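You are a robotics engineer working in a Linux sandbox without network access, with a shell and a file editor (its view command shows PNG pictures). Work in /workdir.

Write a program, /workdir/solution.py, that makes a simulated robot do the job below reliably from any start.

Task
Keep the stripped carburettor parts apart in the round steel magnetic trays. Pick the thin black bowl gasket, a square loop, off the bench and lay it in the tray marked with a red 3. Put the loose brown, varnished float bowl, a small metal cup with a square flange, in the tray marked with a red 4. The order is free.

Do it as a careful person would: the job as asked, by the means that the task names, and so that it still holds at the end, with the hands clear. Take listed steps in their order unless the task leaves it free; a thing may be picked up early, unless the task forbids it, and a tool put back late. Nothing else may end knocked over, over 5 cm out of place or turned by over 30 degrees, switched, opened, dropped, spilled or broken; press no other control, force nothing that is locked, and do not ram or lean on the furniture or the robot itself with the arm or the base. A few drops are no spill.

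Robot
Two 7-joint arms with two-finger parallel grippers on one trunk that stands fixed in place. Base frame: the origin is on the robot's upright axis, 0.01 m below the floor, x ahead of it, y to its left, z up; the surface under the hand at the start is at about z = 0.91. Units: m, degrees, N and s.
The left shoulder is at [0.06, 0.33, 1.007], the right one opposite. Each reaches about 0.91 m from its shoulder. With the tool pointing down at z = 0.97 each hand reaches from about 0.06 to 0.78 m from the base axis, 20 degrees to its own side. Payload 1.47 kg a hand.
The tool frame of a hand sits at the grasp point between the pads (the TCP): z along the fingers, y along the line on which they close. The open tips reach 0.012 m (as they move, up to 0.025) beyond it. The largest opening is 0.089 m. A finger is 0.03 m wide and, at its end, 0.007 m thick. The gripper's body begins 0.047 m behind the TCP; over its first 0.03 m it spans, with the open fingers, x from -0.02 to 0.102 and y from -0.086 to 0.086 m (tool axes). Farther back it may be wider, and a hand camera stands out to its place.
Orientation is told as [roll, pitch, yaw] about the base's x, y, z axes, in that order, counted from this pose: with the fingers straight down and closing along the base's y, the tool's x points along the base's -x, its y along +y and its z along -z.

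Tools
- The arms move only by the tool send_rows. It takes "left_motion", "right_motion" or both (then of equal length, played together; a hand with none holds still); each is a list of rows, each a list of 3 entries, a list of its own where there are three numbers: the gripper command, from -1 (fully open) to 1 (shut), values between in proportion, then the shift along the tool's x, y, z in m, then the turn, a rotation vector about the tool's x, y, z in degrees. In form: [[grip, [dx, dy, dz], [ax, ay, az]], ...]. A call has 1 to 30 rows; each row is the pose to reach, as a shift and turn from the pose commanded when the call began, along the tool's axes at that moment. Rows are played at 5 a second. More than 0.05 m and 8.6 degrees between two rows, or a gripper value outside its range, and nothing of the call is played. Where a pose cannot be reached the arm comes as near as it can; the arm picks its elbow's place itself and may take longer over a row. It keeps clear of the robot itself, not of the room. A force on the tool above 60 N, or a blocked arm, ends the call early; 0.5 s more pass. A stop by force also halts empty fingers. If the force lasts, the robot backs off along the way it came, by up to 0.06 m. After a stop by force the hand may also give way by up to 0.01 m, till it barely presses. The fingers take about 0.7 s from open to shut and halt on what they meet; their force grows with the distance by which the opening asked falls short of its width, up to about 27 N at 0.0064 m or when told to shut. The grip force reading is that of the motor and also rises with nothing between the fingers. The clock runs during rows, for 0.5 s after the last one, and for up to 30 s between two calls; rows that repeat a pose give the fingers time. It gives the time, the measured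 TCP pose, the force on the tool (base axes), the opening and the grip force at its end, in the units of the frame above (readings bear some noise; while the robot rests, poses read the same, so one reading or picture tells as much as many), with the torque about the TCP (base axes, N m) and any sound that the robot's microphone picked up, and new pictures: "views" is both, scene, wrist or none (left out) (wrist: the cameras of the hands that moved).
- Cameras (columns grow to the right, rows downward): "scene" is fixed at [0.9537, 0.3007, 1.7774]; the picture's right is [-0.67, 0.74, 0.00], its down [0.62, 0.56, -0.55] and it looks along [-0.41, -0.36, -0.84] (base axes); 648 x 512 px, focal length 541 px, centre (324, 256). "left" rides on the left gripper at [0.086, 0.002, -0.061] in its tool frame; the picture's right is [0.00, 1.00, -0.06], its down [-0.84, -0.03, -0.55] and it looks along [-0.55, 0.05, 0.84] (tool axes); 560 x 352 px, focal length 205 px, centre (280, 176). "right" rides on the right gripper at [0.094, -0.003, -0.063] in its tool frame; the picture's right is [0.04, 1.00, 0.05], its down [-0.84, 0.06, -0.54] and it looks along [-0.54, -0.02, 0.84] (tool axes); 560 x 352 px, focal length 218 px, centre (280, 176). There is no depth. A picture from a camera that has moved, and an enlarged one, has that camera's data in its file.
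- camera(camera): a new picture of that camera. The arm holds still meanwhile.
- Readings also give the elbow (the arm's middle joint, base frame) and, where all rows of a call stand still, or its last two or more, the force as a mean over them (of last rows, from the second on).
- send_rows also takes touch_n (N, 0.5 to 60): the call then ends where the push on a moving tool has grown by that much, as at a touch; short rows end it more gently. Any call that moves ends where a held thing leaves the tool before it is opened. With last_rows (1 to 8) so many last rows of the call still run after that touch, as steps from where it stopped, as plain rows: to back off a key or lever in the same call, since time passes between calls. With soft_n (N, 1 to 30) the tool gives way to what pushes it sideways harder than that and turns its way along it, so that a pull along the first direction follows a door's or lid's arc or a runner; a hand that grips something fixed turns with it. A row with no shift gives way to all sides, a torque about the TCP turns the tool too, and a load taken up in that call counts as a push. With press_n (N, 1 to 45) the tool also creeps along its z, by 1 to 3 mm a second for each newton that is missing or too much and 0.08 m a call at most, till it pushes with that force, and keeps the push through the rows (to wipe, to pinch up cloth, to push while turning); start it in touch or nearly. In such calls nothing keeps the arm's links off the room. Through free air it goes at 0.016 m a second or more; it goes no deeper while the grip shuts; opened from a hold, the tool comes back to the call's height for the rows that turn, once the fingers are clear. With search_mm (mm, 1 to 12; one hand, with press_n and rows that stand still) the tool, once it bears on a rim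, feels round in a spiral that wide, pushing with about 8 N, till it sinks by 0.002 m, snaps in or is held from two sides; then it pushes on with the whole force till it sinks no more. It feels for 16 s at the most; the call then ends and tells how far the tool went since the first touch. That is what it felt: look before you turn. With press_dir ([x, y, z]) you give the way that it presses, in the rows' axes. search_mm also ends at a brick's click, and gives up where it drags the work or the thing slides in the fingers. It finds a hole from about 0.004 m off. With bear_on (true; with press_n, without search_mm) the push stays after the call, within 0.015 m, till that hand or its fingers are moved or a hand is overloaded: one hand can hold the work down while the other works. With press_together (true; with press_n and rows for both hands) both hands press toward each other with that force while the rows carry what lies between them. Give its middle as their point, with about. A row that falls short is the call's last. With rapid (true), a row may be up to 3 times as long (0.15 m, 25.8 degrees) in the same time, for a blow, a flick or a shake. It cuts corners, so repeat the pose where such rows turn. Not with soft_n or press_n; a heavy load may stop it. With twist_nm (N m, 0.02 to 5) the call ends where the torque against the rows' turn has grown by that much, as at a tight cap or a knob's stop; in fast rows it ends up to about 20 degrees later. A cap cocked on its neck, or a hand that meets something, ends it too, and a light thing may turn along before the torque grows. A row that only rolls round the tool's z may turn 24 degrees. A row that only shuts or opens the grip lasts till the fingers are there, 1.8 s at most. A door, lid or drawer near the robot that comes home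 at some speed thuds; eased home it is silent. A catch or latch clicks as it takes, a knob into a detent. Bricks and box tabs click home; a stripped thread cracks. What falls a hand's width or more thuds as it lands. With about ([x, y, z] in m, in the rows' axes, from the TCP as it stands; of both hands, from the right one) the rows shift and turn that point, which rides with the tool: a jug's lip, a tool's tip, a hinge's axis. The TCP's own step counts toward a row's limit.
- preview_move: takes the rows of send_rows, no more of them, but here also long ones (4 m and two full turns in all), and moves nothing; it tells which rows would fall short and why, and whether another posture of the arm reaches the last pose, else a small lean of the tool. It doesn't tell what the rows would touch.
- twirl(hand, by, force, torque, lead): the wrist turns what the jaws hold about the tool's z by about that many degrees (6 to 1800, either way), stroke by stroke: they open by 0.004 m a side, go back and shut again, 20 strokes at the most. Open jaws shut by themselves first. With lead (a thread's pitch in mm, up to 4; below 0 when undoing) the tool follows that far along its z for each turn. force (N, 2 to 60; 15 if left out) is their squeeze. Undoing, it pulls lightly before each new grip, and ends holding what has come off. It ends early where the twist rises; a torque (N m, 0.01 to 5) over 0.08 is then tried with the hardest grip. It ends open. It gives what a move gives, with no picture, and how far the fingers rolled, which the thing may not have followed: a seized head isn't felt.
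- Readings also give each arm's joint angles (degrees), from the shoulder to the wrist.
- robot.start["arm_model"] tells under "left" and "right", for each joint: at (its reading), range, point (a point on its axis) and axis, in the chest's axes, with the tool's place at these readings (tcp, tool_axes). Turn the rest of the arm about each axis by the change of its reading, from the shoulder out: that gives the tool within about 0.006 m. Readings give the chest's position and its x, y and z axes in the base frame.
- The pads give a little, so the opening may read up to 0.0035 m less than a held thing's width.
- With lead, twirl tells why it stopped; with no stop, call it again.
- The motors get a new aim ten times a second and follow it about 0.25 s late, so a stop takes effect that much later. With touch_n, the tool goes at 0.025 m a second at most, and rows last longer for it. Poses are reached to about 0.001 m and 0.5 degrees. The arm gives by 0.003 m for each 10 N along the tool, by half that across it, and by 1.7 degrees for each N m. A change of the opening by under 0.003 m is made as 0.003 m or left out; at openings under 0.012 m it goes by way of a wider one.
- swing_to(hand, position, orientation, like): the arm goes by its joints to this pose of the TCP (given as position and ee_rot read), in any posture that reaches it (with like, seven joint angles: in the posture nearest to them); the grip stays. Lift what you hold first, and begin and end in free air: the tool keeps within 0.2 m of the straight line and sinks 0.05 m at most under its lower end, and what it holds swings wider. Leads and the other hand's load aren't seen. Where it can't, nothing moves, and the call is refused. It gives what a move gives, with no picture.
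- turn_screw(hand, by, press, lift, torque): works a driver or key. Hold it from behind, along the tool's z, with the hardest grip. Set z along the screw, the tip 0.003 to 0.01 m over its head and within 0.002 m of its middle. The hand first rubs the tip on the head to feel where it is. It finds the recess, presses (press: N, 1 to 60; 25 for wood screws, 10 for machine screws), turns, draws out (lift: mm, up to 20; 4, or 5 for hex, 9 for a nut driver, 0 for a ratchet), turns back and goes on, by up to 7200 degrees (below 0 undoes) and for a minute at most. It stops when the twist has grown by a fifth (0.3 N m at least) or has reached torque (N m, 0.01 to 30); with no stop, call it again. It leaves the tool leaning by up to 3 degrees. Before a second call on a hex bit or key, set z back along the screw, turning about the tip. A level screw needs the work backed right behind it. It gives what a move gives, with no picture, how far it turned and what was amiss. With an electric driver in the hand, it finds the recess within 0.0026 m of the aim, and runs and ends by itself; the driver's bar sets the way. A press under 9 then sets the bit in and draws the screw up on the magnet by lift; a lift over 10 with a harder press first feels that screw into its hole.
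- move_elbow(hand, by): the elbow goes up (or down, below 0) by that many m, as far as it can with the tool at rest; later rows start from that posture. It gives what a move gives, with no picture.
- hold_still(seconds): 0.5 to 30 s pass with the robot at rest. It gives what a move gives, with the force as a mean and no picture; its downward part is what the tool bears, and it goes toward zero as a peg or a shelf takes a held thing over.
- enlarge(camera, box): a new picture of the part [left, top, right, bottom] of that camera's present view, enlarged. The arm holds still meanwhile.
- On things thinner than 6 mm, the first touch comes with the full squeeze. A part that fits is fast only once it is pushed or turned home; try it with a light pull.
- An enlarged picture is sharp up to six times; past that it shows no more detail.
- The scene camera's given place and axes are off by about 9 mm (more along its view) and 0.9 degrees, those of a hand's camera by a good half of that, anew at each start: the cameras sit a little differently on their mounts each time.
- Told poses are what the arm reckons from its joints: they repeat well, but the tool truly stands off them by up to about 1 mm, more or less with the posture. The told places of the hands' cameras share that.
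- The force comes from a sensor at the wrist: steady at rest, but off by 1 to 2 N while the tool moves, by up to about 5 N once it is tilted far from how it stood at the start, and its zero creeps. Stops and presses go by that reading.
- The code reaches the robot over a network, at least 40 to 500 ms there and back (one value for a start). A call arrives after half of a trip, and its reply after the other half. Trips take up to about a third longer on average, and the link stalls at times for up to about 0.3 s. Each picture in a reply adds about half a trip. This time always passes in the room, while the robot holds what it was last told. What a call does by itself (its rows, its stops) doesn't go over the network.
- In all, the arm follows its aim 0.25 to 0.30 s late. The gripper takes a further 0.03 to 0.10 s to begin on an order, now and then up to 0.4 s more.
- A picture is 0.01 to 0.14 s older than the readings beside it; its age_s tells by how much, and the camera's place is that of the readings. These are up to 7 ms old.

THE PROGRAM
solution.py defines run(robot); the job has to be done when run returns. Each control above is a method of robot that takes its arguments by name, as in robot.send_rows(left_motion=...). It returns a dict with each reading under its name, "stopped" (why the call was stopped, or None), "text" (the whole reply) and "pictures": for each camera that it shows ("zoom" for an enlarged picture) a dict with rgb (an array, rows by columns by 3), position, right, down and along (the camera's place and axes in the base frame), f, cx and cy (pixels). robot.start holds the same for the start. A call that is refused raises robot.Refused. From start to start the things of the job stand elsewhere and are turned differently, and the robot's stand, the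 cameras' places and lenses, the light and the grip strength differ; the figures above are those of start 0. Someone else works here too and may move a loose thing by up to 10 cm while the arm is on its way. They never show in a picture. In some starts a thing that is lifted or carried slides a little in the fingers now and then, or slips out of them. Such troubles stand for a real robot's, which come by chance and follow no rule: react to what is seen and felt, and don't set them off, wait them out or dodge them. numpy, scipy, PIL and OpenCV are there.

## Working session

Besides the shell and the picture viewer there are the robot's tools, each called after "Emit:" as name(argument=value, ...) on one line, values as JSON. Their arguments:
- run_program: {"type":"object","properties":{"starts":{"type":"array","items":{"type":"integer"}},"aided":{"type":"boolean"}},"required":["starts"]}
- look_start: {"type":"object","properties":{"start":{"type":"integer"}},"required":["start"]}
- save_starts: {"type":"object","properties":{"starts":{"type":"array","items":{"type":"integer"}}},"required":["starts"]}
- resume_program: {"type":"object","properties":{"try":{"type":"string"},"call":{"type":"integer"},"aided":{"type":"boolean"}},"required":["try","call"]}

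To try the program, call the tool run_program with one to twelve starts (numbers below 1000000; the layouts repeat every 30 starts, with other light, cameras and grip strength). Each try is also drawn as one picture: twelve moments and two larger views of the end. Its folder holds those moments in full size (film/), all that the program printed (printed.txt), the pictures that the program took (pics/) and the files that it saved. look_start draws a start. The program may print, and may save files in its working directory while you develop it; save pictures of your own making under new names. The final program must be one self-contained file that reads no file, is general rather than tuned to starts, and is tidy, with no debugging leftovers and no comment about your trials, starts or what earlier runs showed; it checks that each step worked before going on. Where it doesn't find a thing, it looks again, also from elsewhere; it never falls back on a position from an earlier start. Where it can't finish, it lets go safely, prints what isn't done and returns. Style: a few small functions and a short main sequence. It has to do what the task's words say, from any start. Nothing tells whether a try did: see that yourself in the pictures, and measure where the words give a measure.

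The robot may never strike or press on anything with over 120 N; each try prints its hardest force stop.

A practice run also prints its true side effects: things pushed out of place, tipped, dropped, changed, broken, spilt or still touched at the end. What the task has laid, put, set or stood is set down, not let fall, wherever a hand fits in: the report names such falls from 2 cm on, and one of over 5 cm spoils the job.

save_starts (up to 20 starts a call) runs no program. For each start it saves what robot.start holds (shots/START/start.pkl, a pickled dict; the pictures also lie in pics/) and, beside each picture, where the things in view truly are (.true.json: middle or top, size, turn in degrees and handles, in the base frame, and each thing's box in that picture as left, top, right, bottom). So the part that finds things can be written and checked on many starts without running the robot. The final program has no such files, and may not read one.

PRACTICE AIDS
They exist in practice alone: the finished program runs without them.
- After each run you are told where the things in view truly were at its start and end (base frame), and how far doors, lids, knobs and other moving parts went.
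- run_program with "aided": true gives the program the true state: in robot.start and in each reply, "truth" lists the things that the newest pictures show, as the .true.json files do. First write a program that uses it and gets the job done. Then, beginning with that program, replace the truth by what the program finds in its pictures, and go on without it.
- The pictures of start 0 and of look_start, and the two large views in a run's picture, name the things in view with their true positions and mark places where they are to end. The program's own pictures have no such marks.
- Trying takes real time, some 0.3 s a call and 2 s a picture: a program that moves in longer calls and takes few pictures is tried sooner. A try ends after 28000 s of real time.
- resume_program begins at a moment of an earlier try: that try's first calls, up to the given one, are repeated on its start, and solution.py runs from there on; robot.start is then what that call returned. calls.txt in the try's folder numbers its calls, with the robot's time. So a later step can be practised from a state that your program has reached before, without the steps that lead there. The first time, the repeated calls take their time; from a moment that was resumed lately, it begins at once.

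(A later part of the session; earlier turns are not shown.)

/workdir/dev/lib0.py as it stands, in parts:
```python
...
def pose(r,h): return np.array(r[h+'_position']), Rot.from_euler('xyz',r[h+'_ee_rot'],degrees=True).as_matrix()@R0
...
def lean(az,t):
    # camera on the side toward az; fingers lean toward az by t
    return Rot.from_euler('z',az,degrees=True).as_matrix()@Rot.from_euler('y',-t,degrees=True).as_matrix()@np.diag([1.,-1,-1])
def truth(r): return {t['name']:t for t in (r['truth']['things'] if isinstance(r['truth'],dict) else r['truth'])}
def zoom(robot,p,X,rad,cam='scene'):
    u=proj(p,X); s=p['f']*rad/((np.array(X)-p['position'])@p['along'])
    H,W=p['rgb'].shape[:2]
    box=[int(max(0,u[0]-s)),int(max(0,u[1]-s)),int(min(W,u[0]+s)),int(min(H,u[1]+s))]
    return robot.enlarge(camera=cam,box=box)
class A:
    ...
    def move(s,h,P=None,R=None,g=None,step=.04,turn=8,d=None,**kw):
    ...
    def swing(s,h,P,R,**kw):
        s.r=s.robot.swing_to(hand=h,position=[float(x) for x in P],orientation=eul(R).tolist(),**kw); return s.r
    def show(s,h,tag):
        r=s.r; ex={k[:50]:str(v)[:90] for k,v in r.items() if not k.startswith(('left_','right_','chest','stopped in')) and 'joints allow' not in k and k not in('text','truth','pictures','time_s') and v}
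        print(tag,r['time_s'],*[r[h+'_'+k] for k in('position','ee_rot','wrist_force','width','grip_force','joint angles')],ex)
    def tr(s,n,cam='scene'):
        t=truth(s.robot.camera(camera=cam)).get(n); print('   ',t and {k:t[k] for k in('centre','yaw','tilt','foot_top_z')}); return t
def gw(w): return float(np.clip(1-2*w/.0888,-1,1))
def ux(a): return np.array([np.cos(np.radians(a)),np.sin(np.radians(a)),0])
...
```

Emit:
run_program(starts=[0], aided=true)

```text
start 0: the program ran to its end; ended at 218 s after 155 calls; force stops 0; side effects: none; picture: runs/006_start0/film.png
truly, at the start (base frame, m): hardened old gasket middle [0.462, -0.174, 0.911], turned 18.0 degrees; magnetic tray 3 top [0.876, 0.096, 0.921], turned -79.0 degrees; spare float bowl middle [0.356, -0.074, 0.939], turned 97.0 degrees; magnetic tray 4 top [0.801, -0.094, 0.921], turned -77.0 degrees; choke lever middle [0.567, 0.16, 0.984], turned to -0.0 degrees (shut 0.0, open 72.0); throttle lever middle [0.616, 0.16, 1.011], turned to -0.0 degrees (shut 0.0, open 55.0); steel washer middle [0.528, -0.22, 0.911], turned -119.0 degrees; steel washer middle [0.524, -0.27, 0.911], turned -51.0 degrees; carburettor bank middle [0.597, 0.158, 0.965], turned -76.0 degrees; float bowl middle [0.557, 0.109, 0.927], turned -76.0 degrees; float bowl middle [0.538, 0.181, 0.927], turned -76.0 degrees; top cover middle [0.649, 0.132, 1.014], turned -76.0 degrees; top cover middle [0.631, 0.205, 1.014], turned -76.0 degrees; float bowl middle [0.576, 0.036, 0.927], turned -76.0 degrees; top cover middle [0.668, 0.06, 1.014], turned -76.0 degrees; float bowl middle [0.519, 0.254, 0.927], turned -76.0 degrees
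truly, at the end (base frame, m): hardened old gasket middle [0.506, -0.014, 0.911], turned -113.0 degrees; magnetic tray 3 top [0.876, 0.096, 0.921], turned -79.0 degrees; spare float bowl middle [0.356, -0.074, 0.939], turned 97.0 degrees; magnetic tray 4 top [0.801, -0.094, 0.921], turned -77.0 degrees; bowl screw middle [0.587, 0.005, 0.966], turned -76.0 degrees; fourth drain screw middle [0.574, 0.011, 0.917], turned to 0.0 degrees (shut 0.0, open 360.0); float bowl middle [0.576, 0.036, 0.927], turned -76.0 degrees; bowl screw middle [0.571, 0.068, 0.966], turned -76.0 degrees; bowl screw middle [0.568, 0.078, 0.966], turned -76.0 degrees; third drain screw middle [0.555, 0.084, 0.917], turned to 0.0 degrees (shut 0.0, open 360.0); top cover middle [0.668, 0.06, 1.014], turned -76.0 degrees; float bowl middle [0.557, 0.109, 0.927], turned -76.0 degrees; choke lever middle [0.567, 0.16, 0.984], turned to -0.0 degrees (shut 0.0, open 72.0); top cover middle [0.649, 0.132, 1.014], turned -76.0 degrees; carburettor bank middle [0.597, 0.158, 0.965], turned -76.0 degrees; throttle lever middle [0.616, 0.16, 1.011], turned to -0.0 degrees (shut 0.0, open 55.0)
truly, parts that move: choke lever turns from 0 (shut) to 72 (open) degrees: -0 at the start, -0 to -0 on the way, -0 at the end; throttle lever turns from 0 (shut) to 55 (open) degrees: -0 at the start, -0 to -0 on the way, -0 at the end; fourth drain screw turns from 0 (shut) to 360 (open) degrees: 0 at the start, 0 to 0 on the way, 0 at the end; third drain screw turns from 0 (shut) to 360 (open) degrees: 0 at the start, 0 to 0 on the way, 0 at the end
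 0.912]}
 moved 161.6 [0.4478, -0.1792, 1.0436] [0.0, 34.9, -163.8] [0.1, 0.9, -1.2] 0.0 21.9 [-16.9, -44.2, 35.5, 148.5, 38.5, 38.5, -22.4] {}
    {'centre': [0.629, -0.087, 0.911], 'yaw': -87.0, 'tilt': 180, 'foot_top_z': [0.91, 0.912]}
    {'centre': [0.629, -0.087, 0.911], 'yaw': -87.0, 'tilt': 180, 'foot_top_z': [0.91, 0.912]}
across 0 0 0.0005
 down 175.7 [0.6298, -0.0873, 0.9279] [-0.1, 0.1, 92.9] [0.5, -0.4, 0.2] 0.07 0.4 [-114.7, -51.6, 111.4, 77.9, 47.4, 81.3, 85.4] {'stopped': 'stopped in row 11 (right hand): the force on the tool changed by as much as was asked; the'}
 up 176.5 [0.6297, -0.0873, 0.9279] [-0.1, 0.1, 92.9] [0.2, -0.3, 0.2] 0.07 0.2 [-114.7, -51.6, 111.4, 77.9, 47.4, 81.3, 85.4] {}
 shut 178.6 [0.6288, -0.0871, 0.9344] [-0.2, 0.0, 92.9] [-1.5, 0.9, 2.9] 0.0084 5.0 [-114.6, -51.2, 111.0, 77.6, 47.2, 81.9, 85.5] {'stopped': 'stopped in row 1 (right hand): the held thing left the tool; the commanded pose is now the'}
 lift 180.2 [0.6292, -0.0875, 0.9543] [-0.1, -0.1, 92.9] [0.0, 0.3, -0.6] 0.002 24.2 [-115.3, -50.3, 110.3, 75.2, 46.5, 84.4, 86.2] {}
    {'centre': [0.627, -0.087, 0.964], 'yaw': -87.0, 'tilt': 87, 'foot_top_z': [0.931, 0.996]}
 moved 189.4 [0.6123, -0.0792, 0.9464] [-0.6, -0.2, 92.9] [0.1, -0.3, -0.1] 0.002 24.0 [-108.8, -52.7, 103.8, 80.7, 51.1, 84.3, 84.1] {}
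    {'centre': [0.611, -0.078, 0.955], 'yaw': -87.0, 'tilt': 88, 'foot_top_z': [0.922, 0.988]}
    {'centre': [0.612, -0.078, 0.942], 'yaw': -87.0, 'tilt': 90, 'foot_top_z': [0.91, 0.975]}
long 35 -0.012 0.001
 down 200.9 [0.6235, -0.0777, 0.955] [6.3, 11.1, 63.4] [0.7, 0.2, -0.3] 0.0776 0.0 [-130.0, -61.6, 110.2, 46.5, 50.1, 107.5, 122.7] {}
 up 201.8 [0.6236, -0.0779, 0.9563] [6.3, 11.1, 63.4] [0.5, -0.3, -0.4] 0.0776 0.0 [-130.1, -61.5, 110.2, 46.2, 50.1, 107.7, 122.8] {}
 shut 203.2 [0.6236, -0.0778, 0.9564] [6.3, 11.1, 63.4] [0.4, 0.1, 0.0] 0.0015 23.2 [-130.1, -61.5, 110.2, 46.2, 50.1, 107.7, 122.8] {}
 lift 204.8 [0.6235, -0.0781, 0.9765] [6.3, 11.1, 63.4] [0.5, -0.3, -0.5] 0.0015 23.3 [-133.5, -61.1, 110.8, 40.2, 50.4, 111.1, 124.5] {}
    {'centre': [0.618, -0.078, 0.962], 'yaw': -117.0, 'tilt': 103, 'foot_top_z': [0.928, 0.997]}
 moved 213.2 [0.5367, -0.0341, 0.9366] [5.8, 10.7, 63.4] [4.6, 0.7, 6.6] 0.0013 22.9 [-103.3, -55.2, 103.2, 77.1, 47.2, 97.4, 121.8] {}
    {'centre': [0.522, -0.027, 0.933], 'yaw': -117.0, 'tilt': 138, 'foot_top_z': [0.91, 0.957]}
    {'centre': [0.506, -0.014, 0.911], 'yaw': -113.0, 'tilt': 180, 'foot_top_z': [0.91, 0.912]}
```

```bash
cd /workdir; cat > dev/pp.sh <<'E'
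sed -E "s/\{'stopped': 'stopped in (row [0-9]+) \((left|right) hand\): the force on the tool changed.*/TOUCH \1/; s/ \[([-0-9.]+, ){6}[-0-9.]+\]//; s/'//g" $1
E
sh dev/pp.sh runs/006_start0/printed.txt | head -64
```

```text
wall 35 -0.015 -0.001
 down 9.4 [0.4565, -0.2063, 0.9397] [0.1, 35.2, -161.8] [0.1, 0.9, -0.5] 0.0155 0.1 TOUCH row 4
 up 10.2 [0.4567, -0.2064, 0.9397] [0.1, 35.2, -161.9] [0.6, 0.5, 1.6] 0.0155 0.0 {}
 shut 11.5 [0.4566, -0.2063, 0.9392] [0.1, 35.3, -161.9] [0.1, 1.3, 1.7] 0.0028 24.4 {}
 lift 13.1 [0.4575, -0.2067, 0.9587] [0.2, 35.3, -161.9] [0.0, 0.6, -0.7] 0.0028 24.2 {}
    {centre: [0.463, -0.174, 0.93], yaw: 17.0, tilt: 1, foot_top_z: [0.928, 0.931]}
 moved 21.8 [0.4574, -0.2062, 0.9592] [0.1, 35.3, -161.8] [0.2, 0.6, -0.9] 0.0028 24.3 {}
    {centre: [0.463, -0.174, 0.93], yaw: 18.0, tilt: 2, foot_top_z: [0.928, 0.932]}
    {centre: [0.462, -0.174, 0.911], yaw: 18.0, tilt: 0, foot_top_z: [0.91, 0.912]}
wall 35 0 0
 down 31.1 [0.4717, -0.202, 0.9398] [-0.1, 34.8, -162.3] [0.2, 0.7, -0.4] 0.016 0.0 TOUCH row 4
 up 32.0 [0.4718, -0.2021, 0.9398] [-0.1, 34.8, -162.4] [0.4, 0.7, -0.9] 0.016 0.1 {}
 shut 33.0 [0.4718, -0.2021, 0.9398] [-0.1, 34.8, -162.4] [0.2, 0.5, -0.7] 0.0028 24.2 {}
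 lift 34.6 [0.4717, -0.2026, 0.9601] [-0.1, 34.8, -162.4] [0.0, 0.5, -0.7] 0.0028 23.9 {}
    {centre: [0.462, -0.175, 0.931], yaw: 17.0, tilt: 1, foot_top_z: [0.93, 0.932]}
 moved 43.3 [0.4721, -0.2027, 0.9598] [-0.1, 34.8, -162.4] [0.4, 0.8, -0.5] 0.0028 24.0 {}
    {centre: [0.463, -0.175, 0.931], yaw: 17.0, tilt: 1, foot_top_z: [0.929, 0.932]}
    {centre: [0.462, -0.175, 0.911], yaw: 17.0, tilt: 0, foot_top_z: [0.91, 0.912]}
wall 42 -0.02 -0.002
 down 52.7 [0.451, -0.2084, 0.9394] [0.2, 42.0, -162.9] [0.3, 0.6, -0.5] 0.016 0.0 TOUCH row 5
 up 53.5 [0.4509, -0.2084, 0.9394] [0.2, 42.1, -162.8] [-1.7, 0.1, 3.7] 0.016 0.1 {}
 shut 54.7 [0.451, -0.2077, 0.9388] [0.2, 42.3, -162.8] [-0.4, 1.7, 2.6] 0.0028 24.3 {}
 lift 56.4 [0.4508, -0.209, 0.9573] [0.3, 42.2, -162.7] [0.4, 0.6, -1.1] 0.0028 24.1 {}
    {centre: [0.462, -0.175, 0.929], yaw: 17.0, tilt: 1, foot_top_z: [0.927, 0.931]}
 moved 65.1 [0.4513, -0.2095, 0.9573] [0.2, 42.2, -162.8] [0.4, 0.9, -1.1] 0.0028 24.6 {}
    {centre: [0.462, -0.176, 0.928], yaw: 17.0, tilt: 2, foot_top_z: [0.926, 0.93]}
    {centre: [0.462, -0.175, 0.911], yaw: 17.0, tilt: 0, foot_top_z: [0.91, 0.912]}
wall 0 0 -0.001
 down 75.8 [0.4706, -0.2031, 0.9354] [-0.1, 0.0, -163.0] [-0.1, 0.0, 0.0] 0.016 0.0 TOUCH row 7
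 up 76.6 [0.4708, -0.203, 0.9354] [-0.1, 0.1, -163.0] [-0.1, 0.1, 2.1] 0.016 0.1 {}
 shut 77.7 [0.4709, -0.203, 0.9363] [-0.1, 0.1, -163.0] [-1.0, -0.1, 4.9] 0.0 21.1 {}
 lift 78.6 [0.4704, -0.2027, 0.9442] [-0.1, 0.1, -163.0] [0.2, 0.0, 0.0] 0.0 21.9 {stopped: stopped in row 3 (right hand): the held thing left the tool; the commanded pose is now the}
    {centre: [0.462, -0.176, 0.911], yaw: 17.0, tilt: 0, foot_top_z: [0.91, 0.912]}
 moved 87.5 [0.4703, -0.2028, 0.945] [-0.1, 0.1, -163.0] [0.3, 0.3, -0.2] 0.0 22.1 {}
    {centre: [0.462, -0.176, 0.911], yaw: 17.0, tilt: 0, foot_top_z: [0.91, 0.912]}
    {centre: [0.462, -0.176, 0.911], yaw: 17.0, tilt: 0, foot_top_z: [0.91, 0.912]}
kink 35 -0.015 -0.001
 down 97.1 [0.4398, -0.1521, 0.9396] [0.1, 34.9, -162.9] [-0.4, 0.6, -0.2] 0.016 0.0 TOUCH row 5
 up 97.9 [0.44, -0.1521, 0.9396] [0.1, 35.0, -162.9] [0.9, 0.8, 1.3] 0.016 0.1 {}
 shut 98.9 [0.4392, -0.1528, 0.9393] [0.0, 35.0, -162.8] [-0.9, 1.3, 1.7] 0.0028 24.9 {}
 lift 100.5 [0.4393, -0.1527, 0.9589] [0.0, 35.0, -162.8] [-0.1, 1.0, -0.9] 0.0028 24.2 {}
    {centre: [0.463, -0.176, 0.93], yaw: 17.0, tilt: 1, foot_top_z: [0.928, 0.932]}
 moved 109.3 [0.4393, -0.1527, 0.959] [0.1, 35.0, -162.8] [0.3, 1.0, -0.9] 0.0028 24.4 {}
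    {centre: [0.463, -0.176, 0.93], yaw: 17.0, tilt: 2, foot_top_z: [0.928, 0.932]}
    {centre: [0.463, -0.176, 0.911], yaw: 17.0, tilt: 0, foot_top_z: [0.91, 0.912]}
across 35 0 0.0005
 down 119.9 [0.4634, -0.1763, 0.9344] [0.1, 34.9, -163.1] [0.1, 0.6, -0.4] 0.07 0.0 TOUCH row 8
 up 120.8 [0.4634, -0.1763, 0.9344] [0.1, 34.9, -163.1] [0.5, 1.0, -1.0] 0.07 0.2 {}
 shut 123.4 [0.4636, -0.1736, 0.9393] [-0.3, 35.1, -163.0] [-2.0, 3.1, 6.8] 0.0032 24.5 {}
 lift 125.0 [0.4633, -0.1759, 0.9553] [-0.3, 34.8, -163.2] [0.5, 0.7, -1.2] 0.0032 24.9 {}
    {centre: [0.466, -0.173, 0.94], yaw: 17.0, tilt: 10, foot_top_z: [0.925, 0.955]}
 moved 133.7 [0.463, -0.1755, 0.9555] [0.1, 34.9, -163.0] [0.3, 0.4, -0.9] 0.0032 24.5 {}
    {centre: [0.466, -0.173, 0.94], yaw: 17.0, tilt: 10, foot_top_z: [0.925, 0.955]}
    {centre: [0.462, -0.175, 1.009], yaw: 16.0, tilt: 13, foot_top_z: [0.996, 1.023]}
across 35 -0.015 0.0005
 down 148.6 [0.4474, -0.1793, 1.0228] [0.0, 34.9, -163.8] [0.4, 1.0, -0.8] 0.0704 0.0 {}
 up 149.4 [0.4474, -0.1795, 1.0239] [0.0, 34.9, -163.8] [0.4, 0.6, -0.9] 0.0704 0.0 {}
 shut 151.1 [0.4474, -0.1795, 1.024] [0.0, 34.9, -163.8] [0.2, 0.5, -0.9] 0.0 21.4 {}
 lift 152.7 [0.4473, -0.1792, 1.0437] [0.0, 34.9, -163.8] [0.3, 0.8, -1.1] 0.0 21.4 {}
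    {centre: [0.629, -0.087, 0.911], yaw: -87.0, tilt: 180, foot_top_z: [0.91, 0.912]}
 moved 161.6 [0.4478, -0.1792, 1.0436] [0.0, 34.9, -163.8] [0.1, 0.9, -1.2] 0.0 21.9 {}
    {centre: [0.629, -0.087, 0.911], yaw: -87.0, tilt: 180, foot_top_z: [0.91, 0.912]}
    {centre: [0.629, -0.087, 0.911], yaw: -87.0, tilt: 180, foot_top_z: [0.91, 0.912]}
across 0 0 0.0005
```

```bash
cd /workdir; cat dev/lib0.py > solution.py; cat >> solution.py <<'E'
import sys
def run(robot):
    sys.stdout=open('log.txt','w',buffering=1)
    a=A(robot); h='right'; T=truth(robot.start); rng=np.random.default_rng(int(robot.start['right_position'][0]*1e4))
    a.swing('left',[.42,.45,1.15],lean(15,30),like=[-15,-50,0,140,0,60,0]); a.show('left','L')
    a.swing(h,[.45,-.33,1.15],lean(0,30),like=[0,-50,0,140,0,60,0]); a.show(h,'R')
    p,Q=pose(a.r,h)
    for t in (20,30,35,40):
        P=np.array([.06,-.33,.95])+ux(15)*.9
        print(t,robot.preview_move(right_motion=[[-1,(Q.T@(P-p)).tolist(),Rot.from_matrix(Q.T@lean(15,t)).as_rotvec(degrees=True).tolist()]])['text'])
    print(robot.preview_move(right_motion=[[-1,[0,0,0.01],[0,0,0]]])['text'])
    for t in (5,10,15,20,25,30,40):
      for dz in (0,-.001,-.002):
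        g=truth(robot.camera(camera=h))[G]; c=np.array(g['centre']); y=g['yaw']+rng.uniform(-4,4)
        w=rng.choice([.016,.022,.028]); e=rng.uniform(-1,1)*(w/2-.003)
        P=c+ux(y+90)*(-.0295+e)+ux(y)*(-.016-.0256*np.sin(np.radians(t))+.015*np.cos(np.radians(t)))
        a.move(h,P+.05*Z,lean(y,t),g=gw(w))
        a.move(h,P+.034*Z); a.move(h,d=-.02*Z,touch_n=2,step=.002)
        if dz: a.move(h,d=dz*Z)
        f0=a.r['right_wrist_force'][2];a.move(h,g=1); w1=a.r['right_width']; f=a.r['right_wrist_force'][2]
        a.move(h,d=.015*Z,step=.005)
        P2=np.array(a.r['right_position']);P2[:2]=[.455,-.206]
        if a.r['right_width']>.001: a.move(h,P2,lean(18,t))
        g=truth(robot.camera(camera=h))[G]
        print(t,dz,w,round(e,4),'F',f0,f,'w',w1,a.r['right_width'],'tilt',g['tilt'],g['centre'][2])
        a.move(h,d=-.03*Z,touch_n=2,step=.003); a.move(h,g=gw(.016)); a.move(h,d=.04*Z)
E
```

```text
(no output)
```

Emit:
run_program(starts=[0,30,60], aided=true)

```text
start 0: the program ran to its end; ended at 261 s after 249 calls; force stops 0; side effects: none; picture: runs/007_start0/film.png
truly, at the start (base frame, m): hardened old gasket middle [0.462, -0.174, 0.911], turned 18.0 degrees; magnetic tray 3 top [0.876, 0.096, 0.921], turned -79.0 degrees; spare float bowl middle [0.356, -0.074, 0.939], turned 97.0 degrees; magnetic tray 4 top [0.801, -0.094, 0.921], turned -77.0 degrees; choke lever middle [0.567, 0.16, 0.984], turned to -0.0 degrees (shut 0.0, open 72.0); throttle lever middle [0.616, 0.16, 1.011], turned to -0.0 degrees (shut 0.0, open 55.0); steel washer middle [0.528, -0.22, 0.911], turned -119.0 degrees; steel washer middle [0.524, -0.27, 0.911], turned -51.0 degrees; carburettor bank middle [0.597, 0.158, 0.965],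 turned -76.0 degrees; float bowl middle [0.557, 0.109, 0.927], turned -76.0 degrees; float bowl middle [0.538, 0.181, 0.927], turned -76.0 degrees; top cover middle [0.649, 0.132, 1.014], turned -76.0 degrees; top cover middle [0.631, 0.205, 1.014], turned -76.0 degrees; float bowl middle [0.576, 0.036, 0.927], turned -76.0 degrees; top cover middle [0.668, 0.06, 1.014], turned -76.0 degrees; float bowl middle [0.519, 0.254, 0.927], turned -76.0 degrees
truly, at the end (base frame, m): hardened old gasket middle [0.467, -0.173, 0.911], turned 17.0 degrees; magnetic tray 3 top [0.876, 0.096, 0.921], turned -79.0 degrees; spare float bowl middle [0.356, -0.074, 0.939], turned 97.0 degrees; magnetic tray 4 top [0.801, -0.094, 0.921], turned -77.0 degrees; steel washer middle [0.528, -0.22, 0.911], turned -119.0 degrees; steel washer middle [0.524, -0.27, 0.911], turned -51.0 degrees; steel washer middle [0.613, -0.303, 0.911], turned -67.0 degrees; jet spanner middle [0.623, -0.38, 0.912], turned 3.0 degrees; fourth drain screw middle [0.574, 0.011, 0.917], turned to 0.0 degrees (shut 0.0, open 360.0); float bowl middle [0.576, 0.036, 0.927], turned -76.0 degrees; top cover middle [0.612, 0.278, 1.014], turned -76.0 degrees; float bowl middle [0.519, 0.254, 0.927], turned -76.0 degrees; third drain screw middle [0.555, 0.084, 0.917], turned to 0.0 degrees (shut 0.0, open 360.0); cross-head screwdriver middle [0.826, -0.229, 0.923], turned -170.0 degrees; float bowl middle [0.557, 0.109, 0.927], turned -76.0 degrees; top cover middle [0.668, 0.06, 1.014], turned -76.0 degrees
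truly, parts that move: choke lever turns from 0 (shut) to 72 (open) degrees: -0 at the start, -0 to -0 on the way, -0 at the end; throttle lever turns from 0 (shut) to 55 (open) degrees: -0 at the start, -0 to -0 on the way, -0 at the end; third drain screw turns from 0 (shut) to 360 (open) degrees: 0 at the start, 0 to 0 on the way, 0 at the end; fourth drain screw turns from 0 (shut) to 360 (open) degrees: 0 at the start, 0 to 0 on the way, 0 at the end

start 30: the program ran to its end; ended at 310 s after 249 calls; force stops 0; side effects: none; picture: runs/007_start30/film.png
truly, at the start (base frame, m): hardened old gasket middle [0.462, -0.174, 0.911], turned 18.0 degrees; magnetic tray 3 top [0.876, 0.096, 0.921], turned -79.0 degrees; spare float bowl middle [0.356, -0.074, 0.939], turned 97.0 degrees; magnetic tray 4 top [0.801, -0.094, 0.921], turned -77.0 degrees; choke lever middle [0.567, 0.16, 0.984], turned to -0.0 degrees (shut 0.0, open 72.0); throttle lever middle [0.616, 0.16, 1.011], turned to -0.0 degrees (shut 0.0, open 55.0); carburettor bank middle [0.597, 0.158, 0.965], turned -76.0 degrees; float bowl middle [0.557, 0.109, 0.927], turned -76.0 degrees; top cover middle [0.649, 0.132, 1.014], turned -76.0 degrees; float bowl middle [0.538, 0.181, 0.927], turned -76.0 degrees; steel washer middle [0.528, -0.22, 0.911], turned -119.0 degrees; top cover middle [0.631, 0.205, 1.014], turned -76.0 degrees; float bowl middle [0.576, 0.036, 0.927], turned -76.0 degrees; steel washer middle [0.524, -0.27, 0.911], turned -51.0 degrees; top cover middle [0.668, 0.06, 1.014], turned -76.0 degrees; float bowl middle [0.519, 0.254, 0.927], turned -76.0 degrees
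truly, at the end (base frame, m): hardened old gasket middle [0.467, -0.172, 0.911], turned 19.0 degrees; magnetic tray 3 top [0.876, 0.096, 0.921], turned -79.0 degrees; spare float bowl middle [0.356, -0.074, 0.939], turned 97.0 degrees; magnetic tray 4 top [0.801, -0.094, 0.921], turned -77.0 degrees; steel washer middle [0.528, -0.22, 0.911], turned -119.0 degrees; steel washer middle [0.524, -0.27, 0.911], turned -51.0 degrees; steel washer middle [0.613, -0.303, 0.911], turned -67.0 degrees; jet spanner middle [0.623, -0.38, 0.912], turned 3.0 degrees; fourth drain screw middle [0.574, 0.011, 0.917], turned to 0.0 degrees (shut 0.0, open 360.0); float bowl middle [0.576, 0.036, 0.927], turned -76.0 degrees; bowl screw middle [0.62, 0.014, 0.922], turned -76.0 degrees; cover screw middle [0.609, 0.297, 1.007], turned -76.0 degrees; top cover middle [0.612, 0.278, 1.014], turned -76.0 degrees; float bowl middle [0.519, 0.254, 0.927], turned -76.0 degrees; third drain screw middle [0.555, 0.084, 0.917], turned to 0.0 degrees (shut 0.0, open 360.0); cross-head screwdriver middle [0.826, -0.229, 0.923], turned -170.0 degrees
truly, parts that move: choke lever turns from 0 (shut) to 72 (open) degrees: -0 at the start, -0 to -0 on the way, -0 at the end; throttle lever turns from 0 (shut) to 55 (open) degrees: -0 at the start, -0 to -0 on the way, -0 at the end; third drain screw turns from 0 (shut) to 360 (open) degrees: 0 at the start, 0 to 0 on the way, 0 at the end; fourth drain screw turns from 0 (shut) to 360 (open) degrees: 0 at the start, 0 to 0 on the way, 0 at the end

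start 60: the program ran to its end; ended at 308 s after 250 calls; force stops 0; side effects: none; picture: runs/007_start60/film.png
truly, at the start (base frame, m): hardened old gasket middle [0.462, -0.174, 0.911], turned 18.0 degrees; magnetic tray 3 top [0.876, 0.096, 0.921], turned -79.0 degrees; spare float bowl middle [0.356, -0.074, 0.939], turned 97.0 degrees; magnetic tray 4 top [0.801, -0.094, 0.921], turned -77.0 degrees; choke lever middle [0.567, 0.16, 0.984], turned to -0.0 degrees (shut 0.0, open 72.0); throttle lever middle [0.616, 0.16, 1.011], turned to -0.0 degrees (shut 0.0, open 55.0); float bowl middle [0.557, 0.109, 0.927], turned -76.0 degrees; float bowl middle [0.538, 0.181, 0.927], turned -76.0 degrees; carburettor bank middle [0.597, 0.158, 0.965], turned -76.0 degrees; float bowl middle [0.576, 0.036, 0.927], turned -76.0 degrees; top cover middle [0.649, 0.132, 1.014], turned -76.0 degrees; top cover middle [0.631, 0.205, 1.014], turned -76.0 degrees; float bowl middle [0.519, 0.254, 0.927], turned -76.0 degrees; top cover middle [0.668, 0.06, 1.014], turned -76.0 degrees; top cover middle [0.612, 0.278, 1.014], turned -76.0 degrees; steel washer middle [0.528, -0.22, 0.911], turned -119.0 degrees
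truly, at the end (base frame, m): hardened old gasket middle [0.468, -0.173, 0.911], turned 13.0 degrees; magnetic tray 3 top [0.876, 0.096, 0.921], turned -79.0 degrees; spare float bowl middle [0.356, -0.074, 0.939], turned 97.0 degrees; magnetic tray 4 top [0.801, -0.094, 0.921], turned -77.0 degrees; steel washer middle [0.528, -0.22, 0.911], turned -119.0 degrees; steel washer middle [0.524, -0.27, 0.911], turned -51.0 degrees; steel washer middle [0.613, -0.303, 0.911], turned -67.0 degrees; jet spanner middle [0.623, -0.38, 0.912], turned 3.0 degrees; fourth drain screw middle [0.574, 0.011, 0.917], turned to 0.0 degrees (shut 0.0, open 360.0); float bowl middle [0.576, 0.036, 0.927], turned -76.0 degrees; top cover middle [0.612, 0.278, 1.014], turned -76.0 degrees; float bowl middle [0.519, 0.254, 0.927], turned -76.0 degrees; cross-head screwdriver middle [0.826, -0.229, 0.923], turned -170.0 degrees; float bowl middle [0.557, 0.109, 0.927], turned -76.0 degrees; top cover middle [0.668, 0.06, 1.014], turned -76.0 degrees; top cover middle [0.631, 0.205, 1.014], turned -76.0 degrees
truly, parts that move: choke lever turns from 0 (shut) to 72 (open) degrees: -0 at the start, -0 to -0 on the way, -0 at the end; throttle lever turns from 0 (shut) to 55 (open) degrees: -0 at the start, -0 to -0 on the way, -0 at the end; fourth drain screw turns from 0 (shut) to 360 (open) degrees: 0 at the start, 0 to 0 on the way, 0 at the end; third drain screw turns from 0 (shut) to 360 (open) degrees: 0 at the start, 0 to 0 on the way, 0 at the end
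```

```bash
cd /workdir; cat runs/007_start0/log.txt; paste <(tail -21 runs/007_start30/log.txt) <(tail -21 runs/007_start60/log.txt)
```

```text
L 3.5 [0.42, 0.4505, 1.1501] [-0.1, 29.9, -165.0] [0.1, -0.3, 0.7] 0.0888 0.2 [-16.0, -41.4, -2.4, 133.5, -0.2, 58.0, -3.1] {}
R 7.2 [0.4503, -0.3303, 1.1506] [-0.2, 29.9, 179.7] [0.2, 0.6, -1.0] 0.0888 0.1 [9.5, -39.6, -6.6, 132.1, -6.8, 57.5, 5.7] {}
20 right hand would fall short: row 1 (row 1: the arm is stretched; short by 0.124 m and 4.0 degrees; no clear posture reaches the last pose from here)
30 right hand would fall short: row 1 (row 1: the arm is stretched; short by 0.085 m and 2.0 degrees; no clear posture reaches the last pose from here)
35 right hand would fall short: row 1 (row 1: the arm is stretched; short by 0.066 m and 1.0 degrees; no clear posture reaches the last pose from here)
40 right hand would fall short: row 1 (row 1: the arm is stretched; short by 0.048 m and 2.0 degrees; no clear posture reaches the last pose from here)
every row is in reach
5 0 0.016 -0.001 F 0.4 2.4 w 0.0 0.0 tilt 0 0.911
5 -0.001 0.016 0.002 F 2.1 2.5 w 0.0028 0.0028 tilt 1 0.925
5 -0.002 0.028 0.0085 F 3.0 5.3 w 0.0 0.0 tilt 0 0.911
10 0 0.022 -0.0016 F -0.2 -0.3 w 0.0028 0.0028 tilt 1 0.925
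10 -0.001 0.016 0.0017 F 2.3 2.4 w 0.0028 0.0028 tilt 0 0.925
10 -0.002 0.028 0.0038 F 3.5 3.8 w 0.0028 0.0028 tilt 0 0.924
15 0 0.028 0.0065 F -0.5 0.1 w 0.0024 0.0024 tilt 1 0.925
15 -0.001 0.028 0.0043 F 1.9 2.2 w 0.0028 0.0028 tilt 1 0.924
15 -0.002 0.028 -0.0075 F 3.4 3.2 w 0.0028 0.0028 tilt 0 0.924
20 0 0.016 -0.0049 F 0.0 2.1 w 0.0 0.0 tilt 0 0.911
20 -0.001 0.022 0.0005 F 1.8 1.8 w 0.0028 0.0028 tilt 1 0.924
20 -0.002 0.016 -0.0023 F 3.0 2.8 w 0.0028 0.0028 tilt 1 0.924
25 0 0.022 -0.0027 F -0.9 -0.8 w 0.0028 0.0028 tilt 2 0.925
25 -0.001 0.028 0.0053 F 1.8 2.2 w 0.0028 0.0028 tilt 1 0.925
25 -0.002 0.022 -0.0041 F 2.7 2.5 w 0.0028 0.0028 tilt 2 0.924
30 0 0.028 0.0027 F -0.5 -0.8 w 0.0028 0.0028 tilt 1 0.925
30 -0.001 0.028 0.0066 F 1.4 1.3 w 0.0032 0.0032 tilt 1 0.925
30 -0.002 0.022 0.0029 F 2.1 1.7 w 0.0028 0.0028 tilt 2 0.924
40 0 0.028 0.0004 F -1.1 -1.1 w 0.0028 0.0028 tilt 1 0.925
40 -0.001 0.022 -0.0077 F 0.8 1.0 w 0.0032 0.0032 tilt 2 0.925
40 -0.002 0.016 0.001 F 2.4 2.1 w 0.0028 0.0028 tilt 2 0.923
5 0 0.016 -0.003 F 0.8 2.6 w 0.0 0.0 tilt 0 0.911	5 0 0.016 0.002 F 0.4 0.2 w 0.0024 0.0024 tilt 1 0.926
5 -0.001 0.022 -0.0002 F 2.5 4.6 w 0.0 0.0 tilt 0 0.911	5 -0.001 0.028 -0.0058 F 2.4 5.5 w 0.0 0.0 tilt 0 0.911
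5 -0.002 0.016 0.0023 F 3.8 4.1 w 0.003 0.003 tilt 1 0.924	5 -0.002 0.016 -0.0013 F 3.9 3.2 w 0.0027 0.0027 tilt 0 0.925
10 0 0.022 -0.0056 F 0.6 0.5 w 0.003 0.003 tilt 0 0.926	10 0 0.016 0.0046 F 0.6 0.3 w 0.0027 0.0027 tilt 1 0.926
10 -0.001 0.028 -0.0049 F 2.3 2.3 w 0.003 0.003 tilt 0 0.925	10 -0.001 0.022 -0.0061 F 2.1 1.8 w 0.0027 0.0027 tilt 1 0.925
10 -0.002 0.028 -0.0024 F 3.6 3.7 w 0.003 0.003 tilt 0 0.924	10 -0.002 0.016 0.0019 F 3.6 3.2 w 0.0027 0.0027 tilt 1 0.924
15 0 0.016 -0.0003 F 0.6 2.2 w 0.0 0.0 tilt 0 0.911	15 0 0.022 -0.0009 F 0.4 0.4 w 0.002 0.002 tilt 1 0.926
15 -0.001 0.016 -0.0 F 2.0 1.5 w 0.003 0.003 tilt 1 0.925	15 -0.001 0.028 0.0019 F 2.4 2.5 w 0.0027 0.0027 tilt 1 0.924
15 -0.002 0.022 -0.0071 F 3.5 3.3 w 0.003 0.003 tilt 0 0.924	15 -0.002 0.028 -0.0061 F 3.5 3.6 w 0.0027 0.0027 tilt 1 0.924
20 0 0.028 0.0011 F 0.5 0.3 w 0.003 0.003 tilt 1 0.926	20 0 0.028 0.0106 F 0.8 2.7 w 0.0 0.0 tilt 0 0.911
20 -0.001 0.028 -0.0021 F 1.9 2.8 w 0.003 0.003 tilt 1 0.925	20 -0.001 0.028 -0.0056 F 2.4 2.6 w 0.0027 0.0027 tilt 1 0.925
20 -0.002 0.022 0.0078 F 3.3 2.8 w 0.003 0.003 tilt 2 0.922	20 -0.002 0.022 0.0018 F 3.4 3.2 w 0.0027 0.0027 tilt 1 0.924
25 0 0.016 0.0013 F 0.4 -0.3 w 0.003 0.003 tilt 1 0.926	25 0 0.016 -0.0032 F 0.6 0.5 w 0.0027 0.0027 tilt 2 0.925
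25 -0.001 0.022 0.0028 F 1.8 2.2 w 0.003 0.003 tilt 1 0.924	25 -0.001 0.016 -0.0009 F 2.7 2.5 w 0.0027 0.0027 tilt 1 0.925
25 -0.002 0.022 -0.0035 F 3.1 2.8 w 0.003 0.003 tilt 1 0.924	25 -0.002 0.028 -0.0016 F 3.6 3.8 w 0.0027 0.0027 tilt 2 0.923
30 0 0.016 0.0011 F 0.1 -0.4 w 0.003 0.003 tilt 1 0.926	30 0 0.016 0.0019 F 1.2 0.4 w 0.0027 0.0027 tilt 1 0.926
30 -0.001 0.016 -0.0011 F 1.8 1.8 w 0.003 0.003 tilt 1 0.925	30 -0.001 0.022 0.0027 F 1.8 2.2 w 0.0027 0.0027 tilt 1 0.925
30 -0.002 0.022 0.0051 F 3.1 2.7 w 0.003 0.003 tilt 1 0.924	30 -0.002 0.016 -0.0034 F 3.6 2.8 w 0.0027 0.0027 tilt 1 0.924
40 0 0.022 -0.0015 F -0.3 -0.4 w 0.003 0.003 tilt 1 0.926	40 0 0.016 0.0035 F 0.5 0.3 w 0.0027 0.0027 tilt 1 0.926
40 -0.001 0.016 -0.0038 F 2.0 3.0 w 0.0033 0.0033 tilt 1 0.925	40 -0.001 0.028 0.0081 F 2.6 3.3 w 0.0031 0.0031 tilt 2 0.925
40 -0.002 0.016 0.0012 F 2.6 2.8 w 0.003 0.003 tilt 3 0.922	40 -0.002 0.028 0.0094 F 3.7 4.1 w 0.0031 0.0031 tilt 2 0.923
```

```bash
cd /workdir; cat dev/lib0.py > solution.py; cat >> solution.py <<'E'
import sys
def run(robot):
    sys.stdout=open('log.txt','w',buffering=1)
    a=A(robot); h='right'; T=truth(robot.start)
    a.swing('left',[.42,.45,1.15],lean(15,30),like=[-15,-50,0,140,0,60,0])
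    a.swing(h,[.45,-.33,1.15],lean(0,30),like=[0,-50,0,140,0,60,0])
    h='left'; S=np.array([.06,.33,1.007]); c=np.array(T['magnetic tray 3']['top']); az=np.degrees(np.arctan2(*(c-S)[1::-1]))
    def W(): 
        p,Q=pose(a.r,h); return np.linalg.norm(p+Q@[-.076,0,-.247]-S).round(4)
    a.move(h,S+ux(az)*.75+.04*Z,lean(az,37),g=1)
    for d in (.82,.835,.84,.845,.85,.855,.86):
        p,Q=pose(a.r,h); P=S+ux(az)*d-.03*Z
        print(robot.preview_move(left_motion=[[1,(Q.T@(P-p)).tolist(),Rot.from_matrix(Q.T@lean(az,37)).as_rotvec(degrees=True).tolist()]])['text'])
        a.move(h,P,lean(az,37),step=.02); a.show(h,f'{d} {P.round(4)} {np.linalg.norm(P+lean(az,37)@[-.076,0,-.247]-S).round(4)} {W()} {a.r["left_elbow"]}')
    a.move(h,S+ux(az)*.84-.03*Z,lean(az,37)); a.move(h,d=-.05*Z,touch_n=2,step=.003,views='both'); a.show(h,'floor')
    p=a.r['pictures']['right']; zoom(robot,p,[.7,.15,1.0],.17,'right')
    a.move(h,S+ux(az)*.83-.0*Z); a.move(h,[.42,.45,1.15],lean(15,30))
    h='right'; S=np.array([.06,-.33,1.007]); c=np.array(T['magnetic tray 4']['top']); az=np.degrees(np.arctan2(*(c-S)[1::-1]))
    a.move(h,c+.1*Z-.02*ux(az),lean(az,30),g=1,views='wrist'); zoom(robot,a.r['pictures'][h],c,.085,h)
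    for r in (0,.03,.04,.045,.05,.055,.06,.073):
        a.move(h,c+ux(az+90)*r+.062*Z,lean(az,30)); a.move(h,d=-.05*Z,touch_n=1.5,step=.003); print(r,round(a.r['right_position'][2]-.0287-.91,4)); a.move(h,c+ux(az+90)*r+.062*Z)
    c=np.array(T[B]['centre'])
    for z,t,az in ((.05,35,97),(.04,35,97),(.033,35,97),(.033,10,97),(.033,20,-83)):
        P=np.array([c[0],c[1],.91+z])-.008*ux(az)
        a.move(h,P+.1*Z,lean(7,t),g=-1);a.move(h,P+.1*Z,lean(az,t),g=-1); a.move(h,P,touch_n=5); a.show(h,'atbowl'); a.move(h,g=1)
        a.move(h,d=.03*Z,step=.01); a.show(h,'lift'); a.tr(B,h); print(a.r['right_elbow'])
        a.move(h,d=-.035*Z,touch_n=3); a.move(h,g=-1); a.move(h,d=.1*Z); c=a.tr(B,h)['centre']
E
```

```text
(no output)
```

Emit:
run_program(starts=[0], aided=true)

```text
start 0: the program crashed; ended at 24 s after 19 calls; force stops 0; side effects: none; picture: runs/008_start0/film.png
truly, at the start (base frame, m): hardened old gasket middle [0.462, -0.174, 0.911], turned 18.0 degrees; magnetic tray 3 top [0.876, 0.096, 0.921], turned -79.0 degrees; spare float bowl middle [0.356, -0.074, 0.939], turned 97.0 degrees; magnetic tray 4 top [0.801, -0.094, 0.921], turned -77.0 degrees; choke lever middle [0.567, 0.16, 0.984], turned to -0.0 degrees (shut 0.0, open 72.0); throttle lever middle [0.616, 0.16, 1.011], turned to -0.0 degrees (shut 0.0, open 55.0); steel washer middle [0.528, -0.22, 0.911], turned -119.0 degrees; steel washer middle [0.524, -0.27, 0.911], turned -51.0 degrees; carburettor bank middle [0.597, 0.158, 0.965], turned -76.0 degrees; float bowl middle [0.557, 0.109, 0.927], turned -76.0 degrees; float bowl middle [0.538, 0.181, 0.927], turned -76.0 degrees; top cover middle [0.649, 0.132, 1.014], turned -76.0 degrees; top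 cover middle [0.631, 0.205, 1.014], turned -76.0 degrees; float bowl middle [0.576, 0.036, 0.927], turned -76.0 degrees; top cover middle [0.668, 0.06, 1.014], turned -76.0 degrees; float bowl middle [0.519, 0.254, 0.927], turned -76.0 degrees
truly, at the end (base frame, m): hardened old gasket middle [0.462, -0.174, 0.911], turned 18.0 degrees; magnetic tray 3 top [0.877, 0.096, 0.921], turned -79.0 degrees; spare float bowl middle [0.356, -0.074, 0.939], turned 97.0 degrees; magnetic tray 4 top [0.801, -0.094, 0.921], turned -77.0 degrees; magnetic tray middle [0.877, 0.096, 0.926], turned -79.0 degrees; magnetic tray middle [0.854, 0.268, 0.926], turned -83.0 degrees; magnetic tray middle [0.801, -0.094, 0.929], turned -77.0 degrees; top cover middle [0.668, 0.06, 1.014], turned -76.0 degrees; steel washer middle [0.524, -0.27, 0.911], turned -51.0 degrees; square tube middle [1.037, -0.095, 0.958], turned -88.0 degrees; square tube middle [1.052, -0.09, 0.926], turned -88.0 degrees; steel washer middle [0.528, -0.22, 0.911], turned -119.0 degrees; carburettor bank middle [0.597, 0.158, 0.965], turned -76.0 degrees; aluminium block middle [0.999, -0.154, 0.923], turned -92.0 degrees; steel washer middle [0.613, -0.303, 0.911], turned -67.0 degrees; jet spanner middle [0.623, -0.38, 0.912], turned 3.0 degrees
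truly, parts that move: choke lever turns from 0 (shut) to 72 (open) degrees: -0 at the start, -0 to -0 on the way, -0 at the end; throttle lever turns from 0 (shut) to 55 (open) degrees: -0 at the start, -0 to -0 on the way, -0 at the end
Traceback (most recent call last):
  File "solution.py", line 59, in run
    p=a.r['pictures']['right']; zoom(robot,p,[.7,.15,1.0],.17,'right')
      ~~~~~~~~~~~~~~~^^^^^^^^^
KeyError: 'right'
```

```bash
cd /workdir; sed -i "s/p=a.r\['pictures'\]\['right'\]; zoom(robot,p,\[.7,.15,1.0\],.17,'right')/a.move('right',[.5,-.25,1.05],lean(60,90)); a.show('right','side'); robot.camera(camera='right'); a.move('right',[.45,-.33,1.15],lean(0,30))/" solution.py
```

```text
(no output)
```

Emit:
run_program(starts=[0], aided=true)

```text
start 0: the program ran to its end; ended at 176 s after 100 calls; force stops 0; side effects: none; picture: runs/009_start0/film.png
truly, at the start (base frame, m): hardened old gasket middle [0.462, -0.174, 0.911], turned 18.0 degrees; magnetic tray 3 top [0.876, 0.096, 0.921], turned -79.0 degrees; spare float bowl middle [0.356, -0.074, 0.939], turned 97.0 degrees; magnetic tray 4 top [0.801, -0.094, 0.921], turned -77.0 degrees; choke lever middle [0.567, 0.16, 0.984], turned to -0.0 degrees (shut 0.0, open 72.0); throttle lever middle [0.616, 0.16, 1.011], turned to -0.0 degrees (shut 0.0, open 55.0); steel washer middle [0.528, -0.22, 0.911], turned -119.0 degrees; steel washer middle [0.524, -0.27, 0.911], turned -51.0 degrees; carburettor bank middle [0.597, 0.158, 0.965], turned -76.0 degrees; float bowl middle [0.557, 0.109, 0.927], turned -76.0 degrees; float bowl middle [0.538, 0.181, 0.927], turned -76.0 degrees; top cover middle [0.649, 0.132, 1.014], turned -76.0 degrees; top cover middle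 [0.631, 0.205, 1.014], turned -76.0 degrees; float bowl middle [0.576, 0.036, 0.927], turned -76.0 degrees; top cover middle [0.668, 0.06, 1.014], turned -76.0 degrees; float bowl middle [0.519, 0.254, 0.927], turned -76.0 degrees
truly, at the end (base frame, m): hardened old gasket middle [0.462, -0.174, 0.911], turned 18.0 degrees; magnetic tray 3 top [0.877, 0.096, 0.921], turned -79.0 degrees; spare float bowl middle [0.368, -0.069, 0.939], turned 92.0 degrees; magnetic tray 4 top [0.8, -0.09, 0.921], turned -76.0 degrees; bowl screw middle [0.587, 0.005, 0.966], turned -76.0 degrees; fourth drain screw middle [0.574, 0.011, 0.917], turned to 0.0 degrees (shut 0.0, open 360.0); bowl screw middle [0.571, 0.068, 0.966], turned -76.0 degrees; bowl screw middle [0.568, 0.078, 0.966], turned -76.0 degrees; float bowl middle [0.576, 0.036, 0.927], turned -76.0 degrees; steel washer middle [0.528, -0.22, 0.911], turned -119.0 degrees; third drain screw middle [0.555, 0.084, 0.917], turned to 0.0 degrees (shut 0.0, open 360.0); float bowl middle [0.557, 0.109, 0.927], turned -76.0 degrees; top cover middle [0.612, 0.278, 1.014], turned -76.0 degrees; steel washer middle [0.524, -0.27, 0.911], turned -51.0 degrees; choke lever middle [0.567, 0.16, 0.984], turned to -0.0 degrees (shut 0.0, open 72.0); carburettor bank middle [0.597, 0.158, 0.965], turned -76.0 degrees
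truly, parts that move: choke lever turns from 0 (shut) to 72 (open) degrees: -0 at the start, -0 to -0 on the way, -0 at the end; throttle lever turns from 0 (shut) to 55 (open) degrees: -0 at the start, -0 to -0 on the way, -0 at the end; third drain screw turns from 0 (shut) to 360 (open) degrees: 0 at the start, 0 to 0 on the way, 0 at the end; fourth drain screw turns from 0 (shut) to 360 (open) degrees: 0 at the start, 0 to 0 on the way, 0 at the end
```

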